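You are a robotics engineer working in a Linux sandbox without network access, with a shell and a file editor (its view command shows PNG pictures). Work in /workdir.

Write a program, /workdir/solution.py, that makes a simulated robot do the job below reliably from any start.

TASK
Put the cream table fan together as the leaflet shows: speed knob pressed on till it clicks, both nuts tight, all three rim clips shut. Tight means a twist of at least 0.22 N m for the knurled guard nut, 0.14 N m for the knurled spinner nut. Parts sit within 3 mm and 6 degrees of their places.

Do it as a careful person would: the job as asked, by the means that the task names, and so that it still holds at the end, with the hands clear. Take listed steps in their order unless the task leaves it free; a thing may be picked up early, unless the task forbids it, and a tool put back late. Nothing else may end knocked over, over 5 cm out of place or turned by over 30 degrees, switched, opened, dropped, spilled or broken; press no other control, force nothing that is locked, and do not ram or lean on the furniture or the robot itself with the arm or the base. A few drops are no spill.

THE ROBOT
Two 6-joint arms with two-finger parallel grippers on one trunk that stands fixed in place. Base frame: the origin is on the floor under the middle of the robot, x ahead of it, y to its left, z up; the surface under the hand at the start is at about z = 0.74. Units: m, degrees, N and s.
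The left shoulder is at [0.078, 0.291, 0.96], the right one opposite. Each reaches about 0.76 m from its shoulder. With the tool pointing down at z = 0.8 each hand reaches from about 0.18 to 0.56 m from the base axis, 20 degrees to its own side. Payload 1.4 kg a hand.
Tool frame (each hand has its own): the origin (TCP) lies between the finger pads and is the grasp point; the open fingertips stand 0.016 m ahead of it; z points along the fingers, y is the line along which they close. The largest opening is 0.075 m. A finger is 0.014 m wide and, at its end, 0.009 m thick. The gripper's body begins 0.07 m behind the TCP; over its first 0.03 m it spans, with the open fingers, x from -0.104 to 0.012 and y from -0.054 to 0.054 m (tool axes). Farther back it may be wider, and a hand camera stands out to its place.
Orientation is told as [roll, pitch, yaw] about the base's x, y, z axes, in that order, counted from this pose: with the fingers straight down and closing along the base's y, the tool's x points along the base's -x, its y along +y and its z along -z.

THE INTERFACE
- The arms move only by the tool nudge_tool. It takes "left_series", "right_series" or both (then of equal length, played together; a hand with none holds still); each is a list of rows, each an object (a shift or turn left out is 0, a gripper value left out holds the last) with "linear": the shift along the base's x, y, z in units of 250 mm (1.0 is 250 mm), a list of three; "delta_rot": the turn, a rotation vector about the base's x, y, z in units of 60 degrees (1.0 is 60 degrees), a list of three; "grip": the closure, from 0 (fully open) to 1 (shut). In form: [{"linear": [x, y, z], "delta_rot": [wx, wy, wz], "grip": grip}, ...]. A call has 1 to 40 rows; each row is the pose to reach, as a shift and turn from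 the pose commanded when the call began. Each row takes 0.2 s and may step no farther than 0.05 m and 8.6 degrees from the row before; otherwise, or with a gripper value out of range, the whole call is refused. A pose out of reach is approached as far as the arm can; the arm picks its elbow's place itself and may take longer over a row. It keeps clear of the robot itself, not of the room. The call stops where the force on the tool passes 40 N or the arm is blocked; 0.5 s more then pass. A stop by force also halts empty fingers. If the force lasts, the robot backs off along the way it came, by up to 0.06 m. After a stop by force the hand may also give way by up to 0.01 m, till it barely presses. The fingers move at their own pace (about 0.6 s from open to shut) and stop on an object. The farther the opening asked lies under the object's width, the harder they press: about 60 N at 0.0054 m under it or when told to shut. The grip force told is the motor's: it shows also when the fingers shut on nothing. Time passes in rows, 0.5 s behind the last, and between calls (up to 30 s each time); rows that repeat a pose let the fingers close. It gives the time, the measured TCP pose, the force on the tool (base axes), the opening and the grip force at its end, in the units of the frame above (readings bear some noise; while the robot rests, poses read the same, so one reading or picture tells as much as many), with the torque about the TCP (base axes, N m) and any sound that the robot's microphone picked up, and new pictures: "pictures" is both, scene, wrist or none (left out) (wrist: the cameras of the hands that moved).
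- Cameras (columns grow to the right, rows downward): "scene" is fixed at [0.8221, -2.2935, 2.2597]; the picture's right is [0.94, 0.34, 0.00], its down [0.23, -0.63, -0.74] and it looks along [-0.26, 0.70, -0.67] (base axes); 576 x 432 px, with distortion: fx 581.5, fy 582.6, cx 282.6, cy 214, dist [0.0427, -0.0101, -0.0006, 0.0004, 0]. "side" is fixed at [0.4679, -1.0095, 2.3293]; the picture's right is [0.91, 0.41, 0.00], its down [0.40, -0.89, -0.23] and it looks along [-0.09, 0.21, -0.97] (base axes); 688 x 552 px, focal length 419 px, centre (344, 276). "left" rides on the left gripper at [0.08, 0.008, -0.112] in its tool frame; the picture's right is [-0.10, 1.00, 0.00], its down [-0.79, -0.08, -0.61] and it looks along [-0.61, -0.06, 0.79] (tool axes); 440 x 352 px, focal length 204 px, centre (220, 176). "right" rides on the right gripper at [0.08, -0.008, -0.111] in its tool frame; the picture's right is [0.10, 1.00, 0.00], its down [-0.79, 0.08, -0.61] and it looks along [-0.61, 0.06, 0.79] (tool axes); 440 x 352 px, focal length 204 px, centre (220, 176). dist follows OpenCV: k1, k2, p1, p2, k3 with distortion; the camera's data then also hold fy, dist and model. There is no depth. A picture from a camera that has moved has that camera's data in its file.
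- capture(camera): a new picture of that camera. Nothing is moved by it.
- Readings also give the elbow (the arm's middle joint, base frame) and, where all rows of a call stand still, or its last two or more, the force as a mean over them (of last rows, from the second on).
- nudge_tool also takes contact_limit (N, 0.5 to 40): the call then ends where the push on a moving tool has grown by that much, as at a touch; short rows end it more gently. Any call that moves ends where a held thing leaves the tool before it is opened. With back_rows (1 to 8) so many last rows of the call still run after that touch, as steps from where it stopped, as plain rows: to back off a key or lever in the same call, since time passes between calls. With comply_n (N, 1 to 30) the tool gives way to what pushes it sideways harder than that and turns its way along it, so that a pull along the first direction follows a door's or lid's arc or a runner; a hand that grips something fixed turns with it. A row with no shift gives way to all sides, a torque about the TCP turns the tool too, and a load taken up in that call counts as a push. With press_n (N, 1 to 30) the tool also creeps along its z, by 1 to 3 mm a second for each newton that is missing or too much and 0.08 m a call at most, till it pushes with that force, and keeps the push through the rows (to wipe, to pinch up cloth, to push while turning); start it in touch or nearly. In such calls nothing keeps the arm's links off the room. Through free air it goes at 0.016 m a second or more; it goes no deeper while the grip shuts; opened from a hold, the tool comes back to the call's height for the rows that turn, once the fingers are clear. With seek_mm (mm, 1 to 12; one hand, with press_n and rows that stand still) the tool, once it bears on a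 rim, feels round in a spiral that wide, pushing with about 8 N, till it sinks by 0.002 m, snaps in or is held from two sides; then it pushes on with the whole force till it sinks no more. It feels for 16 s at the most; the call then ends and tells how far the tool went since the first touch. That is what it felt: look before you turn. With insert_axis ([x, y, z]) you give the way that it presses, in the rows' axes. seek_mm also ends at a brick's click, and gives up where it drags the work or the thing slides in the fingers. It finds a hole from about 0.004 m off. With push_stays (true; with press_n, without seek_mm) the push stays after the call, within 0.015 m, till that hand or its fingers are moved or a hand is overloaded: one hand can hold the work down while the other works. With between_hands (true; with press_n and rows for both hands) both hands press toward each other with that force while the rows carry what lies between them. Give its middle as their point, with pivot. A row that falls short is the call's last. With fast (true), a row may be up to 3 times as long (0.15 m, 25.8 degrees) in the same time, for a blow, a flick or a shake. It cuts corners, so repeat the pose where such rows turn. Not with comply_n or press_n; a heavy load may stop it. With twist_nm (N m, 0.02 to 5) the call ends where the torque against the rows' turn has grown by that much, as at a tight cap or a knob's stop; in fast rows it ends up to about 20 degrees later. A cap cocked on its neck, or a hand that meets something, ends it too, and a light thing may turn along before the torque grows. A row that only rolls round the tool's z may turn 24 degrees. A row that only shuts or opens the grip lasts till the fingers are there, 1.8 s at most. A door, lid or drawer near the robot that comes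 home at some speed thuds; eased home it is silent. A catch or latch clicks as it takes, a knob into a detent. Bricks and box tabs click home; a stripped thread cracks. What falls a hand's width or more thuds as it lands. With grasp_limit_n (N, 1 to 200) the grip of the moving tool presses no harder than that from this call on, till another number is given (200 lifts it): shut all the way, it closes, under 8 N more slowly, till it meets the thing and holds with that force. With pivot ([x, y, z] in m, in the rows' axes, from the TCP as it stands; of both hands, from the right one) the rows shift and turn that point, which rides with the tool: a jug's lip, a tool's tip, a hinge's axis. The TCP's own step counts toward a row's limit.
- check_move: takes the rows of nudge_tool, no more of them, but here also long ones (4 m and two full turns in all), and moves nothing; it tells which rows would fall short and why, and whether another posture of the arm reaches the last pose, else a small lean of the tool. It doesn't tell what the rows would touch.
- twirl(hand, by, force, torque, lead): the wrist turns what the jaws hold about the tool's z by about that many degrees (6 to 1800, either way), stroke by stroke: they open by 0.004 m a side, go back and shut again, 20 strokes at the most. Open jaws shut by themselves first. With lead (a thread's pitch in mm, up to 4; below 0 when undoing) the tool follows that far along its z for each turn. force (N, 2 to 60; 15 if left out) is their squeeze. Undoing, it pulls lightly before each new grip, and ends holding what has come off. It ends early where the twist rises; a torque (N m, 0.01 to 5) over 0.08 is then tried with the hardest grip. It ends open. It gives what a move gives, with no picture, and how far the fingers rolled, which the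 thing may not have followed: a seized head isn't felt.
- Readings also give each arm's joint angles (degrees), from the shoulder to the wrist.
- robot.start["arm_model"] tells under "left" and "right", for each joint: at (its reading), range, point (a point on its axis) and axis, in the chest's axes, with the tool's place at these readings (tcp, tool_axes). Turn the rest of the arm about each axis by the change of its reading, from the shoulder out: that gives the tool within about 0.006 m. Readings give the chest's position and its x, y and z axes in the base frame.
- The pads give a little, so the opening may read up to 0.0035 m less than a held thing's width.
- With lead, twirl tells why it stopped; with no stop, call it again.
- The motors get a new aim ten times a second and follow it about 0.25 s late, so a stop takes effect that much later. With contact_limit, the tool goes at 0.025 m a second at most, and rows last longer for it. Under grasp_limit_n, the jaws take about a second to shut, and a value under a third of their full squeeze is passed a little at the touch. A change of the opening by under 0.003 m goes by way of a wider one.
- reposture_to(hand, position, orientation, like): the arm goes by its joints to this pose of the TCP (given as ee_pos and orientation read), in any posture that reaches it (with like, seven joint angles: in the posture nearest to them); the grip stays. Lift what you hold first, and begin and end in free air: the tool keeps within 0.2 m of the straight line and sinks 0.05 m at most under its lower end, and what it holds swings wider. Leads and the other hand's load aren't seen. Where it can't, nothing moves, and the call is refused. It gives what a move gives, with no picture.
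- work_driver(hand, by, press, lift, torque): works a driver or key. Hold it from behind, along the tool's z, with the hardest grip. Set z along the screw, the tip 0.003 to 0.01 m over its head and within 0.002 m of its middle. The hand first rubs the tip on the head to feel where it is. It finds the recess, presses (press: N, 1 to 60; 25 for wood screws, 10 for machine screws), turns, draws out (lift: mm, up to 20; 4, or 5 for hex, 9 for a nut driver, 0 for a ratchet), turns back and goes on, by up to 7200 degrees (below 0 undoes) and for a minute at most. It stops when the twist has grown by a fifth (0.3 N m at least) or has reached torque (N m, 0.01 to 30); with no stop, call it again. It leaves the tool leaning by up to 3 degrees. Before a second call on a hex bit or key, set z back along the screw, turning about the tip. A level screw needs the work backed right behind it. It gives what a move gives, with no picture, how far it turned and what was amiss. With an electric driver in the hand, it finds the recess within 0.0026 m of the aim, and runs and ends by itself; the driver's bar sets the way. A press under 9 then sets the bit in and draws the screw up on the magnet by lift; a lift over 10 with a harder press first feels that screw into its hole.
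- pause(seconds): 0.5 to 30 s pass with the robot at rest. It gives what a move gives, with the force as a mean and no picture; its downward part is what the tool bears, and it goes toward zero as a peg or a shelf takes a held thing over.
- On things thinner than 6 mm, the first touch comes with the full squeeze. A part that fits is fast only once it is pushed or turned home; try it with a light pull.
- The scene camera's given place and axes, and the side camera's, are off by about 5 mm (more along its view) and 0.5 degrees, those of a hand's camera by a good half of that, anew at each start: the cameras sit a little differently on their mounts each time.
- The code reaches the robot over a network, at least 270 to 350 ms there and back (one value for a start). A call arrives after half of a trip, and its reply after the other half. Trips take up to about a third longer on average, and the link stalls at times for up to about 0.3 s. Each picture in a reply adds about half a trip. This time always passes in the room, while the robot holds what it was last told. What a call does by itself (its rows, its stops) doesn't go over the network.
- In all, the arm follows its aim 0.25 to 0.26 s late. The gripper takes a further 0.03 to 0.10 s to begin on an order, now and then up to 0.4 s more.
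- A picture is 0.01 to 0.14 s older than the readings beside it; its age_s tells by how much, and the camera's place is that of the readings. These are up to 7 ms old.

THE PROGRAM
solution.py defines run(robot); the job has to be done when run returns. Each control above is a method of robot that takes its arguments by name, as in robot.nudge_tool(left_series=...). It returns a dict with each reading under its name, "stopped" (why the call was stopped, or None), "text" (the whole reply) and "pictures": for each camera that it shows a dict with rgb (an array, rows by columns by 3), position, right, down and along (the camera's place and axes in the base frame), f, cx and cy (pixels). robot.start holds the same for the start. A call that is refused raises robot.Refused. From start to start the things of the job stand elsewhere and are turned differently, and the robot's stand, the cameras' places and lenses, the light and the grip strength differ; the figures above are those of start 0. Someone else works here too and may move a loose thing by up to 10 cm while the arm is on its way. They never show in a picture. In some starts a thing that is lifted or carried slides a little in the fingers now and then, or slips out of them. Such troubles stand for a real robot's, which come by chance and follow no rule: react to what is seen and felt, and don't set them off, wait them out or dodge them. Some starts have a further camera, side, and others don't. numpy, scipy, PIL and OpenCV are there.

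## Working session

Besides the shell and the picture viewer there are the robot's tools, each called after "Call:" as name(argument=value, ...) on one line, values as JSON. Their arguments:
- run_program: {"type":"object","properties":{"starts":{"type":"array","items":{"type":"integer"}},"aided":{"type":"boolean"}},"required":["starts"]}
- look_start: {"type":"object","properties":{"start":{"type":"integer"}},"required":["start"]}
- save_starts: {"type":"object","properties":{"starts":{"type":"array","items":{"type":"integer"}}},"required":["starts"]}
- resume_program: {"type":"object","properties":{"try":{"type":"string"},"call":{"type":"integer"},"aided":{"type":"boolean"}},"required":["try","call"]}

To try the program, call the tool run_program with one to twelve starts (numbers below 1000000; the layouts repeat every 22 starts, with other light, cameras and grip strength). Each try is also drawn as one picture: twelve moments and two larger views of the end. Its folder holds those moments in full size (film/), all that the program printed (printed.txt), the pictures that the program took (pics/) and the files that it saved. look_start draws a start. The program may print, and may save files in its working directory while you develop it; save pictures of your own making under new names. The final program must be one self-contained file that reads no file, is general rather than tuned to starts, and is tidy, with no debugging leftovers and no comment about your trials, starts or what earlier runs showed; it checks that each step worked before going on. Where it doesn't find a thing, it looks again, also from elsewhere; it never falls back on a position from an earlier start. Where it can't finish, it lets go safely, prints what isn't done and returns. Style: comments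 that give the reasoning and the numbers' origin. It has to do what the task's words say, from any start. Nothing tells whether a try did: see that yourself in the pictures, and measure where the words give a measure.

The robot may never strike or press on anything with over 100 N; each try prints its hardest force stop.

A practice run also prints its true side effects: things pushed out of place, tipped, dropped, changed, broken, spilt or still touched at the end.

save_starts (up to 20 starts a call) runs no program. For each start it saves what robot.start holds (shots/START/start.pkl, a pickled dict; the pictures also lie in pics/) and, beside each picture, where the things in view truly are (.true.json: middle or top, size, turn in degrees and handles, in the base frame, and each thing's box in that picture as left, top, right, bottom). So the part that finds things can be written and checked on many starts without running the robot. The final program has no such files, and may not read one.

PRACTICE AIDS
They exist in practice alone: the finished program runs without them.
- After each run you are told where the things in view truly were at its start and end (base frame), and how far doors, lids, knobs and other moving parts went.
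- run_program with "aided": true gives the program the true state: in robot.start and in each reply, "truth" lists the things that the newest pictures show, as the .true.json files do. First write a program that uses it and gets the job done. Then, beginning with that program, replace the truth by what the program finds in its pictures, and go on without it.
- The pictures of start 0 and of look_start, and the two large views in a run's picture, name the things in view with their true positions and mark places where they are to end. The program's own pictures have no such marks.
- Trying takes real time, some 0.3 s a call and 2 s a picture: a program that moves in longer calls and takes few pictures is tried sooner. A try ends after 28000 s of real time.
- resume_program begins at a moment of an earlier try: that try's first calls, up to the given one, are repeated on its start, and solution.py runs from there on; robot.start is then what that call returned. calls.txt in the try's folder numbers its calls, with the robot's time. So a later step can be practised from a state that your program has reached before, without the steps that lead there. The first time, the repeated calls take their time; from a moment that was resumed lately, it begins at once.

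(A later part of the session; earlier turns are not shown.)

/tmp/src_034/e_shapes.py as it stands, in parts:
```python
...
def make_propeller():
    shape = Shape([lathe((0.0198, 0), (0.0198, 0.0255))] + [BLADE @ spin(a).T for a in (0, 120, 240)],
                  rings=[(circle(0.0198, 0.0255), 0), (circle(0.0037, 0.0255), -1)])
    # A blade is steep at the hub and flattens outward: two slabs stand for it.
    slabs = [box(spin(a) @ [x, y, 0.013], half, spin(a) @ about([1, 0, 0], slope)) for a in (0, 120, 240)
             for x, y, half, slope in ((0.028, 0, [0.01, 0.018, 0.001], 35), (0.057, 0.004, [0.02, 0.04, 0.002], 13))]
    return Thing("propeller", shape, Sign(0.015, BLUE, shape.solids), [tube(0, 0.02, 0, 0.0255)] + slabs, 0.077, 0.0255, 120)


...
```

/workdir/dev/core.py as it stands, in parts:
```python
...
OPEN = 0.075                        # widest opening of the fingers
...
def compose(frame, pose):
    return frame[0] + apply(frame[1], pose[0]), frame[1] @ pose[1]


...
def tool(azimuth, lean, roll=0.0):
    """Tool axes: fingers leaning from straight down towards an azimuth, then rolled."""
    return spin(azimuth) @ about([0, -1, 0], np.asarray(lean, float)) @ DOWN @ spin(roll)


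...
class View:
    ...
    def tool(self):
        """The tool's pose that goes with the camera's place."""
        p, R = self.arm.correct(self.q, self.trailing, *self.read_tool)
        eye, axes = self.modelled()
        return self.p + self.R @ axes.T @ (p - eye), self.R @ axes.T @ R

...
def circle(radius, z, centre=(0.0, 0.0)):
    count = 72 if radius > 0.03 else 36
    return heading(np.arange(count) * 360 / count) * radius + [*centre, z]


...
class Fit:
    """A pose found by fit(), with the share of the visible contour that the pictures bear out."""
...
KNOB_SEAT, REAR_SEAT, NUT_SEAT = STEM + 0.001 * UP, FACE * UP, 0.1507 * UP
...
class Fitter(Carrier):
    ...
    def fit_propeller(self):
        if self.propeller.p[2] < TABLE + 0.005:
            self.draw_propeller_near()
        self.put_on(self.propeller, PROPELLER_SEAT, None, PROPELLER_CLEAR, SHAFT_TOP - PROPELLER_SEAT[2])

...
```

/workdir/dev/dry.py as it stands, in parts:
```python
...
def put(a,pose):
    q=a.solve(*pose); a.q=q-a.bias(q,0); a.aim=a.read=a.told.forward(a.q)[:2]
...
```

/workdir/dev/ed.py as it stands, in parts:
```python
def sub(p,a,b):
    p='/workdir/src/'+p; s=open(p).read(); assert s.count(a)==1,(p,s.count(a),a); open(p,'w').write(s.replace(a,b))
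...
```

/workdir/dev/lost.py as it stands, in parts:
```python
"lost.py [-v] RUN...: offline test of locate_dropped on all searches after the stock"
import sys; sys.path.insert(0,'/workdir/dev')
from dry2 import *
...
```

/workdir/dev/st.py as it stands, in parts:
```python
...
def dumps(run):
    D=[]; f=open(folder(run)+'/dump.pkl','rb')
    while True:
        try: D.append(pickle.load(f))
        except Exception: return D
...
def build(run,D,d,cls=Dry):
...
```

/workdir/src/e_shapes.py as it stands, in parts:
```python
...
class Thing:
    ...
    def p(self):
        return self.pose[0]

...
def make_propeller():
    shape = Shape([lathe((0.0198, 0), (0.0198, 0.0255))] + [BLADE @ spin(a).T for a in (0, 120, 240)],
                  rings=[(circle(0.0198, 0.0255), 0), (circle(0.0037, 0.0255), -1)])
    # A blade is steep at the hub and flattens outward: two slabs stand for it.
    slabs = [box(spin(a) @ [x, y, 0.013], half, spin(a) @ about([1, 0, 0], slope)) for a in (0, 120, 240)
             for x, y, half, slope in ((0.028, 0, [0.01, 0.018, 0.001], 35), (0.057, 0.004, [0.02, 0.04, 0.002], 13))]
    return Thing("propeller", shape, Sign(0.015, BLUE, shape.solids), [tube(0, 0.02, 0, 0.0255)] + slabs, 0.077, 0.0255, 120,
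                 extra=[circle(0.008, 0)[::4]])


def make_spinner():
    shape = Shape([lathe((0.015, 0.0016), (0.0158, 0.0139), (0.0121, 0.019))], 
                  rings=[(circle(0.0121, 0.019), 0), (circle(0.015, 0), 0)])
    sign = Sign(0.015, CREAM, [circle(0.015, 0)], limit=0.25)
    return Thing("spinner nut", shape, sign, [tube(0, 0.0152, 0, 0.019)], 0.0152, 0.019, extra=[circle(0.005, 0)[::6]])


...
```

```bash
cd /workdir; export OMP_NUM_THREADS=1 OPENBLAS_NUM_THREADS=1; cat > /tmp/e1.py <<'EOF'
import sys; sys.path.insert(0,'dev')
from ed import *
sub('e_shapes.py',''', 0.077, 0.0255, 120,
                 extra=[circle(0.008, 0)[::4]])''',''', 0.077, 0.0255, 120)''')
sub('e_shapes.py',''', extra=[circle(0.005, 0)[::6]])''',''')''')
EOF
python3 /tmp/e1.py; python3 dev/mk.py dev; cat dev/dry.py; cat > /tmp/t8.py <<'EOF'
import sys; sys.path.insert(0,'/workdir/dev')
from dry2 import *
run='044_start267'; D=dumps(run); d=[x for x in D if x[0]>305][0]; b=build(run,D,d); core.fit=lambda *a,**k:Fit(None,0)
for a in b.arms: put(a,(np.array([0.28,0.38*a.side,1.04]),tool(15*a.side,22))); a.width=OPEN
print(d[0],[(t.name,t.p.round(3)) for t in b.things])
for t,s in((b.knob,KNOB_SEAT),(b.nut,NUT_SEAT)): t.on_fan=(s,np.eye(3)); t.pose=compose(b.fan.pose,t.on_fan)
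b.spinner.pose=(np.array([0.448,0.18,0.74]),np.eye(3)); b.spinner.holder=None
try: b.fit_propeller()
except Trouble as e: b.out+=' !!! '+str(e)
print(b.out)
EOF
(python3 /tmp/t8.py > /tmp/o1 2>&1 & python3 dev/lost.py 044_start265:189 043_start259:525 044_start272:257 > /tmp/o2 2>&1; wait); cat /tmp/o1 /tmp/o2
```

```text
"the whole job without physics or pictures: tests the planning on the true layouts"
import os,sys,json,glob,pickle,time; sys.path.insert(0,'/workdir/dev')
from core import *
import core
np.set_printoptions(linewidth=200,suppress=True,precision=3)
NAMES={'fan':'cream table fan','speed knob':'speed knob','rear guard':'rear guard','guard nut':'knurled guard nut','propeller':'blue propeller','spinner nut':'knurled spinner nut','front guard':'front guard'}
def true_pose(T,t):
    x=T[NAMES[t.name]]; c=np.array(x['centre'])
    if t.name=='fan': c=c+0.03*heading(x['yaw']+90)
    return np.r_[c[:2],x['foot_top_z'][0]],spin(x['yaw']+(6 if t.name=='propeller' else 0))
def put(a,pose):
    q=a.solve(*pose); a.q=q-a.bias(q,0); a.aim=a.read=a.told.forward(a.q)[:2]
class Fake:
    Refused=ZeroDivisionError
    def __init__(s,k): s.start=pickle.load(open(f'/workdir/shots/{k}/start.pkl','rb'))
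class Dry(Fitter):
    out=''; rows=0; calls=0; pics=0; near=None; turned=0; shut=()
    def play(s,arm,p,R,width=None,**o):
        s.rows+=len(p); s.calls+=1; stop=None
        P=np.r_[[arm.aim[0]],p]; Q=np.r_[[arm.aim[1]],R]
        assert norm(np.diff(P,axis=0)).max()<0.05 and np.degrees(norm(rotvec(Q[1:]@inverse(Q[:-1])))).max()<8.6
        arm.aim=arm.read=(p[-1],R[-1]); arm.q=arm.told.solve(*arm.read)
        if width is not None:
            arm.width=width
            if width==0 and o['grasp_limit_n']!=30:
                t=min(s.things[1:],key=lambda t:t.distance(arm.pose()[0][None])[0]); arm.width=s.holds[t].width
        if 'twist_nm' in o:
            s.turned+=1
            if s.turned%4==0 or o['twist_nm']>0.2: stop='torque'
        for t in s.things:
            if t.holder: t.pose=compose(t.holder.pose(),t.in_hand)
        return {'stopped':stop,'heard':'snap','text':''}
    def look(s,arm): s.pics+=1; return None
    def confirm(s,*a): pass
    def track_fan(s,*a): pass
    def track_load(s,*a): pass
    def refit(s,t,*a):
        t.strayed=False; return True
    def locate(s,t,*a,**k): t.strayed=False; t.pose=(t.p,spin(t.yaw+s.random.uniform(-10,10))); return True
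    def lift_off(s,*a): return False
    def measure_nut(s,arm,nut,place): s.place(nut,(s.fan.at(place),np.eye(3))); return 0
    def seated(s,part,seat,views,proud=0): s.place(part,(s.fan.at(seat),spin(part.yaw))); return True
    def is_shut(s,c,v): return c in s.shut
    def push_clip(s,c,l):
        m,arm,R=max((s.pusher(a,c) for a in s.arms),key=lambda w:w[0]); s.out+=' c%s%.1f'%(arm.name[0],m); super().push_clip(c,l); s.shut=(*s.shut,c)
    def pick(s,part,plan):
        s.out+=' %s:%s%.1f/%d'%(part.name[:3],plan.arm.name[0],plan.mark,s.holds[part].cost[plan.row,0]/.003+.5); super().pick(part,plan)
    def drag(s,d):
        v=d.hubs[-1]-d.hubs[0]; a=np.radians(bearing(v)-s.propeller.yaw-bearing(d.spot))
        s.out+=' DRAG:%s%s%d@%d,dn%d,m%.1f'%(d.arm.name[0],'o'*int(norm(d.spot)>.06),norm(v)*1000,bearing(v),11*np.cos(a)-15*np.sin(a),d.mark); super().drag(d)
    def follow(s,*a,push=0,**k): return super().follow(*a,**k)
    def lean_on(s,arm,push=0):
        if push>9: s.sounds+='snap'; s.out+=' press:%s%d'%(arm.name[0],np.degrees(np.arccos(-arm.pose()[1][2,2])))
        return super().lean_on(arm,push)
    def track_clips(s,*a): pass
    def set_down(s,*a): s.out+='>'; super().set_down(*a)
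    def stroke_ease(s,*a):
        r=super().stroke_ease(*a); s.out+=' s%d'%r[0]; return r
    def watch(s,*a,**k):
        r=super().watch(*a,**k); s.out+='' if r else '-w'; return r
core.fit=lambda *a,**k:Fit(None,0)
def layout(k,shift=(-0.008,0,0)):
    T={}
    for f in glob.glob(f'/workdir/shots/{k}/pics/*.true.json')+glob.glob(f'/workdir/shots/{k+22}/pics/*.true.json'):
        for x in json.load(open(f))['things']: T.setdefault(x['name'],x)
    b=Dry(Fake(k))
    for t in b.things: p,R=true_pose(T,t); t.pose=(p+shift,R)
    for a in b.arms: put(a,(np.array([0.26,0.38*a.side,1.03]),tool(15*a.side,8)))
    f=f'/workdir/dev/state/cl_{k%22}.pkl'
    if os.path.exists(f):
        P,(corner,field,voxel)=pickle.load(open(f,'rb'))
        for t in b.things: t.pose=(np.r_[P[t.name][0][:2],TABLE],P[t.name][1])
        b.clutter=lambda points: ndimage.map_coordinates(field, np.moveaxis((points - corner) / voxel, -1, 0), order=1, mode="nearest")
    else:
        x=T['leaflet']; u,v=np.meshgrid(np.linspace(-.2,.2,30),np.linspace(-.18,.18,30)); y=x['yaw']
        tree=cKDTree(np.array(x['centre'])+shift+u.reshape(-1,1)*heading(y)+v.reshape(-1,1)*(heading(y+90)+UP)*0.707)
        b.clutter=lambda p:np.minimum(tree.query(p,distance_upper_bound=0.1)[0],0.1)-0.012
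    b.add_to_area([circle(t.radius,0,t.p[:2]) for t in b.things]+[b.fan.at(circle(0.03,0,STEM[:2]))])
    return b
if __name__=='__main__':
  for k in map(int,sys.argv[1:]):
    b=layout(k); t0=time.time()
    try:
        for step in (b.fit_knob,b.fit_rear_guard,b.fit_guard_nut,b.fit_propeller,b.fit_spinner,b.fit_front_guard,b.shut_clips,b.clear_hands): step()
    except Trouble as e: b.out+=' !!! '+str(e)
    print(k,b.out,'| %d calls %d pics %ds'%(b.calls,b.pics,time.time()-t0),flush=True)
319 [('fan', array([ 0.564, -0.128,  0.741])), ('front guard', array([ 0.433, -0.005,  0.74 ])), ('propeller', array([0.611, 0.051, 0.74 ])), ('rear guard', array([ 0.564, -0.128,  0.891])), ('guard nut', array([ 0.622, -0.301,  0.74 ])), ('speed knob', array([0.525, 0.228, 0.74 ])), ('spinner nut', array([0.447, 0.177, 0.74 ]))]
 fro:r2.1/30> pro:r1.7/45
044_start265 189 propeller seen 4/4 OK  [ 1.  3. -6.] tilt 43/44 true 0.66 (0.69) false 0.26 (0.29) 54s
043_start259 525 propeller seen 4/4 none [ -3.  -7. -27.] tilt 1/42 true 0.43 (0.46) false 0.37 (0.40) 51s
044_start272 257 spinner nut seen 4/4 OK  [-1. -2. -2.] tilt 0/0 true 0.72 (0.75) false 0.48 (0.58) 27s
```

```bash
cd /workdir; cat src/b_calib.py src/d_unknown.py; cat dev/mk.py dev/ed.py; ls dev; which black ruff flake8 pyflakes pylint 2>/dev/null; python3 -c "import pyflakes" 2>&1
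```

```text
# ---------------------------------------------------------------- calibration
# The readings lie degrees off the truth, mostly by constant errors of the joints' zeros.
# These are found by asking that every spot of the room that several pictures show be one
# point in space (a bundle adjustment).

def find_spots(view):
    """Store the picture's SIFT spots, leaving out the gripper, which rides with the camera."""
    mask = (~gripper_mask(view, 8)).astype(np.uint8)
    grey = cv2.cvtColor(view.rgb, cv2.COLOR_RGB2GRAY)
    spots, looks = cv2.SIFT_create(1500, contrastThreshold=0.012).detectAndCompute(grey, mask)
    if looks is None:
        spots, looks = [], np.ones((0, 128), np.float32)
    # OpenCV's doubled first octave shifts the spots by a quarter pixel.
    view.spots = (np.array([s.pt for s in spots]).reshape(-1, 2) - 0.25 - view.centre) / view.f
    view.looks = np.sqrt(looks / looks.sum(1, keepdims=True))


def match_spots(a, b, slack):
    """Index pairs of spots that look alike and whose rays meet within the slack (rad)."""
    if min(len(a.spots), len(b.spots)) < 10 or a.R[:, 2] @ b.R[:, 2] < 0.3:
        return []
    likeness = a.looks @ b.looks.T
    first, best = np.arange(len(likeness)), likeness.argmax(1)
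    two = np.sqrt(np.maximum(2 + 2 * np.partition(-likeness, 1, axis=1)[:, :2], 0))
    good = (two[:, 0] < 0.8 * two[:, 1]) & (likeness.argmax(0)[best] == first)
    i, j = first[good], best[good]
    ray_a, ray_b = (v.rays(v.spots[k] * v.f + v.centre) for v, k in ((a, i), (b, j)))
    line = unit(b.p - a.p)
    off = np.abs((np.cross(line, ray_a) * ray_b).sum(1))
    good = off < slack * np.maximum(norm(np.cross(line, ray_a)), norm(np.cross(line, ray_b)))
    i, j = i[good], j[good]
    if slack > 0.05:    # too loose to sort out false pairs: these must agree among themselves
        if len(i) < 14:
            return []
        agree = cv2.findEssentialMat(a.spots[i], b.spots[j], np.eye(3), cv2.RANSAC, 0.99, 0.8 / a.f)[1]
        if agree is None or agree.sum() < 14:
            return []
        i, j = i[agree[:, 0] > 0], j[agree[:, 0] > 0]
    return list(zip(i, j))


def link_spots(views, slack):
    """Points in space, and for each sighting its view, its point and its place in the picture."""
    parent = {}

    def root(key):
        while parent.setdefault(key, key) != key:
            key = parent[key]
        return key

    for a in range(len(views)):
        for b in range(a):
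            for i, j in match_spots(views[a], views[b], slack):
                parent[root((a, i))] = root((b, j))
    tracks = {}
    for key in list(parent):
        tracks.setdefault(root(key), []).append(key)
    points, sightings = [], []
    for track in tracks.values():
        if len({v for v, _ in track}) < len(track):
            continue
        eyes = np.array([views[v].p for v, _ in track])
        rays = unit(np.array([views[v].R @ np.r_[views[v].spots[i], 1] for v, i in track]))
        across = np.eye(3) - rays[:, :, None] * rays[:, None, :]
        point = np.linalg.solve(across.sum(0) + 1e-9 * np.eye(3), apply(across, eyes).sum(0))
        depth = ((point - eyes) * rays).sum(1)
        if depth.min() > 0.12 and depth.max() < 5 and (norm(apply(across, point - eyes)) / depth).max() < slack:
            sightings += [(v, len(points), *views[v].spots[i]) for v, i in track]
            points.append(point)
    return np.array(points), np.array(sightings)


def adjust(arms, views, points, sightings, tolerances):
    """Gauss-Newton on the arms' errors, the cameras' places and the points.

    The tolerance (pixels) beyond which a sighting loses its weight shrinks round by round."""
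    seen_in, seen = sightings[:, 0].astype(int), sightings[:, 1].astype(int)
    count, f = len(views), views[0].f
    first_point, first_error = 6 * count, 6 * count + 3 * len(points)
    kinds = len(Arm.SPREAD)
    size = first_error + kinds * len(arms)
    # What the model cannot explain of a camera's place: about 0.7 mm and 0.12 degrees.
    trust = 1 / np.r_[[0.0007] * 3, np.radians([0.12] * 3)]

    def misfit(view):
        p, R = view.modelled()
        return trust * np.r_[view.p - p, rotvec(view.R @ R.T)]

    for tolerance in tolerances:
        axes = np.array([v.R for v in views])[seen_in]
        offset = points[seen] - np.array([v.p for v in views])[seen_in]
        local = apply(inverse(axes), offset)
        depth = np.maximum(local[:, 2:], 0.02)
        residual = f * (local[:, :2] / depth - sightings[:, 2:])
        weight = 1 / (0.4 * np.sqrt(1 + (norm(residual) / tolerance) ** 2))    # spots are good to 0.4 px
        slope = np.concatenate([np.broadcast_to(np.eye(2), (len(local), 2, 2)),
                                -(local[:, :2] / depth)[..., None]], 2)
        by_point = (f * weight / depth[:, 0])[:, None, None] * slope @ inverse(axes)
        values = np.concatenate([-by_point, np.cross(by_point, offset[:, None]), by_point], 2)
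        columns = np.c_[6 * seen_in[:, None] + np.arange(6), first_point + 3 * seen[:, None] + np.arange(3)]
        blocks = [sparse.csr_matrix((values.ravel(), np.repeat(columns, 2, 0).ravel(),
                                     9 * np.arange(2 * len(local) + 1)), (2 * len(local), size))]
        residuals = [(residual * weight[:, None]).ravel()]
        for k, view in enumerate(views):
            base = first_error + kinds * arms.index(view.arm)
            block = sparse.lil_matrix((6, size))
            block[:, 6 * k:6 * k + 6] = np.diag(trust)
            block[:, base:base + kinds] = -trust[:, None] * camera_slopes(view)
            blocks.append(block)
            residuals.append(misfit(view))
        for k, arm in enumerate(arms):
            blocks.append(sparse.diags(1 / arm.SPREAD, first_error + kinds * k, (kinds, size)))
            residuals.append((arm.errors - arm.EXPECTED) / arm.SPREAD)
        J = sparse.vstack(blocks).tocsr()
        step = -solve_with_points(J.T @ J + 10 * sparse.identity(size), J.T @ np.concatenate(residuals),
                                  first_point, first_error)
        for view, change in zip(views, step[:first_point].reshape(-1, 6)):
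            view.p, view.R = view.p + change[:3], turn(change[3:]) @ view.R
        points += step[first_point:first_error].reshape(-1, 3)
        for arm, change in zip(arms, step[first_error:].reshape(-1, kinds)):
            arm.set_errors(arm.errors + change)
    return norm(residual)


def solve_with_points(H, g, first, end):
    """Solve H x = g, where the unknowns from first to end are points that only tie to the others."""
    H = H.tocsr()
    rest = np.r_[:first, end:H.shape[0]]
    own = H[first:end, first:end].tobsr((3, 3))
    own.data = np.linalg.inv(own.data)
    tie = H[rest][:, first:end]
    passed = tie @ own
    x = np.zeros(len(g))
    x[rest] = np.linalg.solve((H[rest][:, rest] - passed @ tie.T).toarray(), g[rest] - passed @ g[first:end])
    x[first:end] = own @ (g[first:end] - tie.T @ x[rest])
    return x


def camera_slopes(view):
    """How each of the arm's errors shifts and turns the camera."""
    _, hand, points, axes = view.arm.forward(view.q + view.arm.errors[:6])
    slopes = np.zeros((6, len(Arm.SPREAD)))
    slopes[:, :6] = np.c_[np.cross(axes, view.p - points), axes].T
    slopes[:3, 6:9] = slopes[3:, 9:12] = hand
    slopes[:, 12:15] = slopes[:, 1:4] * view.arm.weight(view.q)[1:4]
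    slopes[:, 15:] = np.eye(6)
    slopes[:3, 18:] = np.cross(np.eye(3), view.p - view.arm.shoulder).T
    return slopes


def calibrate(arms, views, rough):
    """Fit the arms' errors to the views; returns the points of the room that were found."""
    for view in views:
        if not hasattr(view, "spots"):
            find_spots(view)
    # At first the cameras may be 6 degrees off each; after that a pair of rays must nearly meet.
    rounds = [(0.2, np.geomspace(15, 0.8, 10))] * rough + [(0.012, np.geomspace(1.5, 0.5, 5))]
    for slack, tolerances in rounds:
        points, sightings = link_spots(views, slack)
        if len(points) < 100:
            raise Trouble("the pictures have too little in common to calibrate the arms")
        misses = adjust(arms, views, points, sightings, tolerances)
    return points[np.bincount(sightings[misses < 0.8, 1].astype(int), minlength=len(points)) >= 3]


def fit_plane(points, tolerances, stiffness=0.0):
    """Slopes and height at x = y = 0 of the near-level plane that most of the points lie in."""
    A = np.c_[points[:, :2], np.ones(len(points))]
    plane = np.array([0, 0, np.median(points[:, 2])])
    for tolerance in tolerances:
        weight = 1 / (1 + ((A @ plane - points[:, 2]) / tolerance) ** 2) ** 2
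        plane = np.linalg.solve(A.T @ (A * weight[:, None]) + np.diag([stiffness, stiffness, 0]),
                                A.T @ (weight * points[:, 2]))
    return plane


def level(arms, views, plane, height):
    """Turn the robot and its views so that a plane becomes level, at a given height; returns the move.

    The trunk itself leans by a degree or so, which no reading and no joint's zero tells."""
    R = turn(np.cross(unit(np.r_[-plane[:2], 1]), UP))
    chest = np.array([0, 0, 0.96])
    shift = chest - R @ chest
    if height is not None:
        shift[2] = height - (R @ [0, 0, plane[2]])[2]
    for arm in arms:
        arm.levelled = arm.levelled.moved(shift, R)
        arm.set_errors(arm.errors)
    for view in views:
        view.p, view.R = R @ view.p + shift, R @ view.R
    return shift, R


# ---------------------------------------------------------------- whatever else stands on the bench

def sweep(views, covers, x, y, heights):
    """How well the views agree on the texture at each point of a grid over the bench.

    They agree where there is a surface. The mark is their mean correlation, scaled by how many see the point."""
    images = []
    for view in views:
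        images.append(np.log(view.levels() + 12))
        images[-1][view.hidden(covers)] = np.nan
    blur = lambda image: cv2.GaussianBlur(image, (7, 7), 0)
    power = lambda image: cv2.transform(image * image, np.full((1, 3), 1 / 3))
    marks = []
    for height in heights:
        total, own, count = np.zeros((len(x), len(y), 3), np.float32), 0.0, 0
        for view, image in zip(views, images):
            lens = np.c_[view.f * np.eye(3, 2), np.r_[view.centre, 1]]
            offset = np.array([x[0], y[0], TABLE + height]) - view.p
            layer = cv2.warpPerspective(image, lens @ view.R.T @ np.c_[[0, y[1] - y[0], 0], [x[1] - x[0], 0, 0], offset],
                                        (len(y), len(x)), flags=cv2.INTER_LINEAR | cv2.WARP_INVERSE_MAP,
                                        borderValue=(np.nan,) * 4)
            layer -= blur(layer)
            contrast = blur(power(layer))
            # From farther than 0.55 m a pixel is larger than a cell. A contrast under 3 % is grain.
            distance = np.sqrt((x[:, None] - view.p[0]) ** 2 + (y - view.p[1]) ** 2 + offset[2] ** 2)
            seen = np.isfinite(contrast) & (distance > 0.17) & (distance < 0.55)
            layer = cv2.patchNaNs(layer, 0) * np.where(seen, (contrast + 0.03 ** 2) ** -0.5, 0)[..., None]
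            total, own, count = total + layer, own + power(layer), count + seen
        agreement = blur((power(total) - own) / np.maximum(count * (count - 1), 1))
        marks.append(agreement * np.sqrt(np.clip(count - 1, 0, 9)) * (count > 2))
    return np.array(marks)


def without_specks(mask, least):
    """A mask without its connected pieces of fewer than so many cells."""
    pieces = ndimage.label(mask, np.ones((3,) * mask.ndim))[0]
    return mask & (np.bincount(pieces.ravel())[pieces] >= least)


VOXEL, CORNER = 0.005, np.array([0.0, -0.8, TABLE])     # of the clutter's relief


def relief(points):
    """The height, in voxels, of the highest point over each place of the bench."""
    top = np.zeros((240, 320), np.float32)
    cells = ((points - CORNER) / VOXEL).round().astype(int)
    cells = cells[((cells[:, :2] >= 0) & (cells[:, :2] < top.shape)).all(1)]
    np.maximum.at(top, (cells[:, 0], cells[:, 1]), cells[:, 2])
    # A plain face shows only its edges: gaps of up to 5 cm are closed.
    return cv2.morphologyEx(top, cv2.MORPH_CLOSE, cv2.getStructuringElement(cv2.MORPH_ELLIPSE, (11, 11)))


def relief_distance(top):
    """Distance function of a relief; all under it is taken for solid."""
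    air = np.maximum(np.arange(100), 1) > top[..., None]
    air[0, 0, 0] = False
    field = ndimage.distance_transform_edt(air, VOXEL).astype(np.float32)
    return lambda points: ndimage.map_coordinates(field, np.moveaxis((points - CORNER) / VOXEL, -1, 0), order=1, mode="nearest")


def find_surfaces(views, covers):
    """Points on what stands on the bench outside the covers."""
    x, y, heights = np.arange(0.2, 0.9, 0.003), np.arange(-0.55, 0.6, 0.003), np.arange(0, 0.27, 0.004)
    marks = sweep(views, covers, x, y, heights)
    # Chance agreement stays under 0.6. The best match of each column counts, and over it any good one: a rod
    # may hang over a housing.
    solid = (marks > 0.6) & (marks == ndimage.maximum_filter1d(marks, 7, 0))
    solid &= np.arange(len(heights))[:, None, None] >= marks.argmax(0)
    solid[heights < 0.012] = False      # what is flatter is in nobody's way
    k, i, j = np.nonzero(without_specks(ndimage.maximum_filter1d(solid, 3, 0), 70) & solid)
    return np.c_[x[i], y[j], TABLE + heights[k]]
"python3 dev/mk.py [dev|final]: builds dev/core.py, and solution.py with or without tracing"
import glob,sys
def source(): return ''.join(open(f).read() for f in sorted(glob.glob('/workdir/src/*.py')))
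if __name__=='__main__':
    open('/workdir/dev/core.py','w').write(source())
    if sys.argv[1:]: open('/workdir/solution.py','w').write(source()+(open('/workdir/dev/trace.py').read() if sys.argv[1]=='dev' else ''))
def sub(p,a,b):
    p='/workdir/src/'+p; s=open(p).read(); assert s.count(a)==1,(p,s.count(a),a); open(p,'w').write(s.replace(a,b))
def between(p,a,b,new):
    p='/workdir/src/'+p; s=open(p).read(); assert s.count(a)==1,(p,s.count(a),a); i=s.index(a); j=s.index(b,i+1) if b else len(s); open(p,'w').write(s[:i]+new+s[j:])
__pycache__
again.py
all22.txt
cal
cal.py
calposes.pkl
carve.py
clips.py
core.py
core0.py
crop.py
drops.py
dry.py
dry2.py
ed.py
elbow.py
exp.py
exp_fric.py
fitkin.py
fore.py
fric.py
gym.py
harness.py
kin.py
lag.py
lib.py
loc.py
lost.py
maps.py
meas.py
mk.py
mont.py
offline.py
old
ov.py
pic.py
precal.py
rd.py
rect.py
sfm.py
slides.py
src_028
st.py
state
steps.py
stock.py
sup.py
survey.py
surveys
sv.py
sway.py
t1.py
t10.py
t2.py
t3.py
t4.py
t5.py
t6.py
t7.py
t8.py
t9.py
top.py
tr.sh
trace.py
tru.py
truth.py
Traceback (most recent call last):
  File "<string>", line 1, in <module>
    import pyflakes
ModuleNotFoundError: No module named 'pyflakes'
```

```bash
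cd /workdir; awk 'length>120{print FILENAME":"FNR": "length}' src/*.py | wc -l; grep -n " $" src/*.py | cut -c1-60; awk 'length>120{print FILENAME":"FNR":"$0}' src/*.py | sed 's/^src\///'
```

```text
40
src/e_shapes.py:91:    shape = Shape([lathe((0.0133, 0.0008)
src/e_shapes.py:145:    shape = Shape([lathe((0.015, 0.0016)
c_move.py:13:HAND_BALLS = np.array([[x, y, -0.078, 0.017] for x in (-0.088, -0.06, -0.032, -0.004) for y in (-0.039, -0.013, 0.013, 0.039)]
d_tint.py:71:            likeness = (total(image, inner) / count - share * mean) / np.sqrt(np.maximum(share * (1 - share) * spread, 1e-6))
d_unknown.py:21:            layer = cv2.warpPerspective(image, lens @ view.R.T @ np.c_[[0, y[1] - y[0], 0], [x[1] - x[0], 0, 0], offset],
d_unknown.py:60:    return lambda points: ndimage.map_coordinates(field, np.moveaxis((points - CORNER) / VOXEL, -1, 0), order=1, mode="nearest")
e_shapes.py:39:        self.outline = np.concatenate([cloud[::1 + len(cloud) // 30] for cloud in shape.solids + shape.marks + list(extra)])
e_shapes.py:141:    return Thing("propeller", shape, Sign(0.015, BLUE, shape.solids), [tube(0, 0.02, 0, 0.0255)] + slabs, 0.077, 0.0255, 120)
e_shapes.py:155:    """How a clip's tab would stand out (-1 to 1), for each bearing on the guard and each angle; and from how many pixels.
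e_shapes.py:188:    dome = [(0.0935, 0.007), (0.087, 0.019), (0.079, 0.029), (0.068, 0.035), (0.055, 0.041), (0.036, 0.044), (0.025, 0.0565)]
e_shapes.py:192:    return Thing("front guard", shape, sign, [tube(0, r, 0, z) for r, z in dome] + clips, 0.0935, 0.0565, 120, tabs_turn, tab_ends)
f_plan.py:50:        return clearance([self.other_arm(arm)], centres, radii + FOREARM_BERTH * (np.arange(len(radii))[::-1] < FOREARM))
f_plan.py:67:            centres, radii = np.concatenate([p[:, None] + load @ inverse(R), centres], 1), np.r_[np.zeros(len(load)), radii]
f_plan.py:95:        above = arm.solve(p + 0.09 * noise[:, :3] + self.random.uniform(0, 0.2, (count, 1)) * UP, turn(0.3 * noise[:, 3:]) @ R)
f_plan.py:110:                kept.append(next((k for k in range(len(chain) - 1, kept[-1] + 1, -1) if free(chain[kept[-1]], chain[k])), kept[-1] + 1))
f_plan.py:147:        """Joint angles out into the free, through it (with a wide berth where there is room) and in to a goal; or None."""
f_plan.py:214:        good[good] = clearance(self.known_obstacles(arm, through)[2:] + [self.other_arm(arm), self.clutter], ray, 0.0) > 0.003
g_find.py:12:          (12, 0.35, 1.03, -50, 18, 0), (0, 0.33, 1.03, -28, 16, 0), (5, 0.27, 1.02, -35, 18, 0), (-10, 0.27, 1.02, 0, 14, 0)]
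g_find.py:138:            free = np.min([np.ones(len(feet))] + [t.distance(feet + 0.008 * UP) for t in others], 0) > 0.6 * thing.radius
g_find.py:219:        """Note a pose that an outline has given, if any, with the turn that it leaves open; returns whether it could."""
g_find.py:283:                view.match_up(fit(shape, [view], found.pose, [0.0015] * 3 + [0.3] * 3, NEAR[1:], covers).pose, found.pose)
h_carry.py:32:    return apply(spin(way), p).reshape(-1, len(TURNS), 3), (spin(way) @ R).reshape(-1, len(TURNS), 3, 3), np.abs(lean).reshape(-1, len(TURNS))
h_carry.py:186:        room = np.min([distance(spots + height * UP) for distance in others for height in (0.01, 0.03)], 0) - part.radius
h_carry.py:274:        round_about = lambda point, R: (point + 0.001 * UP - 0.012 * R[..., 2], R)     # the fingertips reach 4 mm past it
h_carry.py:278:        grips = [(Grip(self.holds[part].width, 0.012), firsts[across < 0.1]), (Grip(part.height, 0.012), firsts[across > 0.98])]
h_carry.py:281:            ends = [(spot, self.ease(arm, round_about(spot + part.middle, lasts), HOVER, grips[0][0].opening, [part]).clip(None, 0.4))
h_carry.py:291:                    rest = np.select([tilt < 41, onward <= 0, np.abs(tilt - 90) < 26, tilt > 160], [4 - tilt / 60, 0, 1 + onward, onward])
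h_carry.py:294:                    ways.append((marks.max(), arm, grip, R[first], spot, lasts[np.unravel_index(marks.argmax(), marks.shape)]))
h_carry.py:341:        """Tool axes with which the fingertips might bear on a point of a part, and their ease; the upright are liked."""
i_build.py:22:        return {arm: self.ease_at(arm, part, (self.fan.at(seat), self.fan.pose[1]), lift) - 24 * np.maximum(cost - 0.12, 0)
i_build.py:90:            rocked = [self.over(part, (seat[0], seat[1] @ spin(angle)), 0) for angle in 3 * np.sin(np.linspace(0, 4 * np.pi, 25))]
i_build.py:98:        self.trace(arm, pose[0] + radius[:, None] * heading(900 * share), np.array([pose[1]] * 40), lead=lead, step=0.003)
i_build.py:197:        worth = lambda pose: -1.0 if taken(pose[0]) else self.later(lambda: self.plan(part, pose, ends, part.period).mark)
i_build.py:214:            if mark >= Plan.GOOD or not (self.relay(part, worth, ablest(ends)) or not mark and self.make_room(part, worth, ablest(ends))):
i_build.py:281:            ends = {arm: np.min([above[arm]] + [np.roll(down[arm], k, 1) for k in range(stroke // 10 + 1)], 0) for arm in self.arms}
i_build.py:366:                reply = self.swing(arm, stroke, lead=(-0.0005 * UP, np.eye(3)), swing=7 if above > 0.003 else 5, twist_nm=0.075)
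i_build.py:384:                if self.watch(arm, self.front.at(spin(clip) @ HINGE), lambda sight: -2 * np.abs(sight[:, 2] + 0.75) - sight @ outward,
i_build.py:400:        marks, pixels = (table[0] for table in tab_marks(views, self.front.pose, [clip], CLIP_ANGLES, self.blue_covers()))
i_build.py:407:        plan = best_of(self.pairing(arm, guard, np.roll(ease, 1, 1), np.minimum(ease, np.roll(ease, 2, 1)), 360) for arm, ease in ends.items())
i_build.py:438:        azimuth, lean, roll = grid(self.facing(arm, self.front.p) + np.arange(-120, 121, 10.0), np.arange(0, 91, 10.0), np.arange(-90, 91, 45.0))
i_build.py:441:        obstacles = self.known_obstacles(arm, [self.front]) + [self.clutter, lambda points: self.front.distance(points, dome)]
i_build.py:451:        marks = 2 + R[:, :, 2] @ inward + 60 * np.minimum(room, 0.012) + np.minimum(margin, 20) / 40 - 0.001 * np.abs(roll)
```

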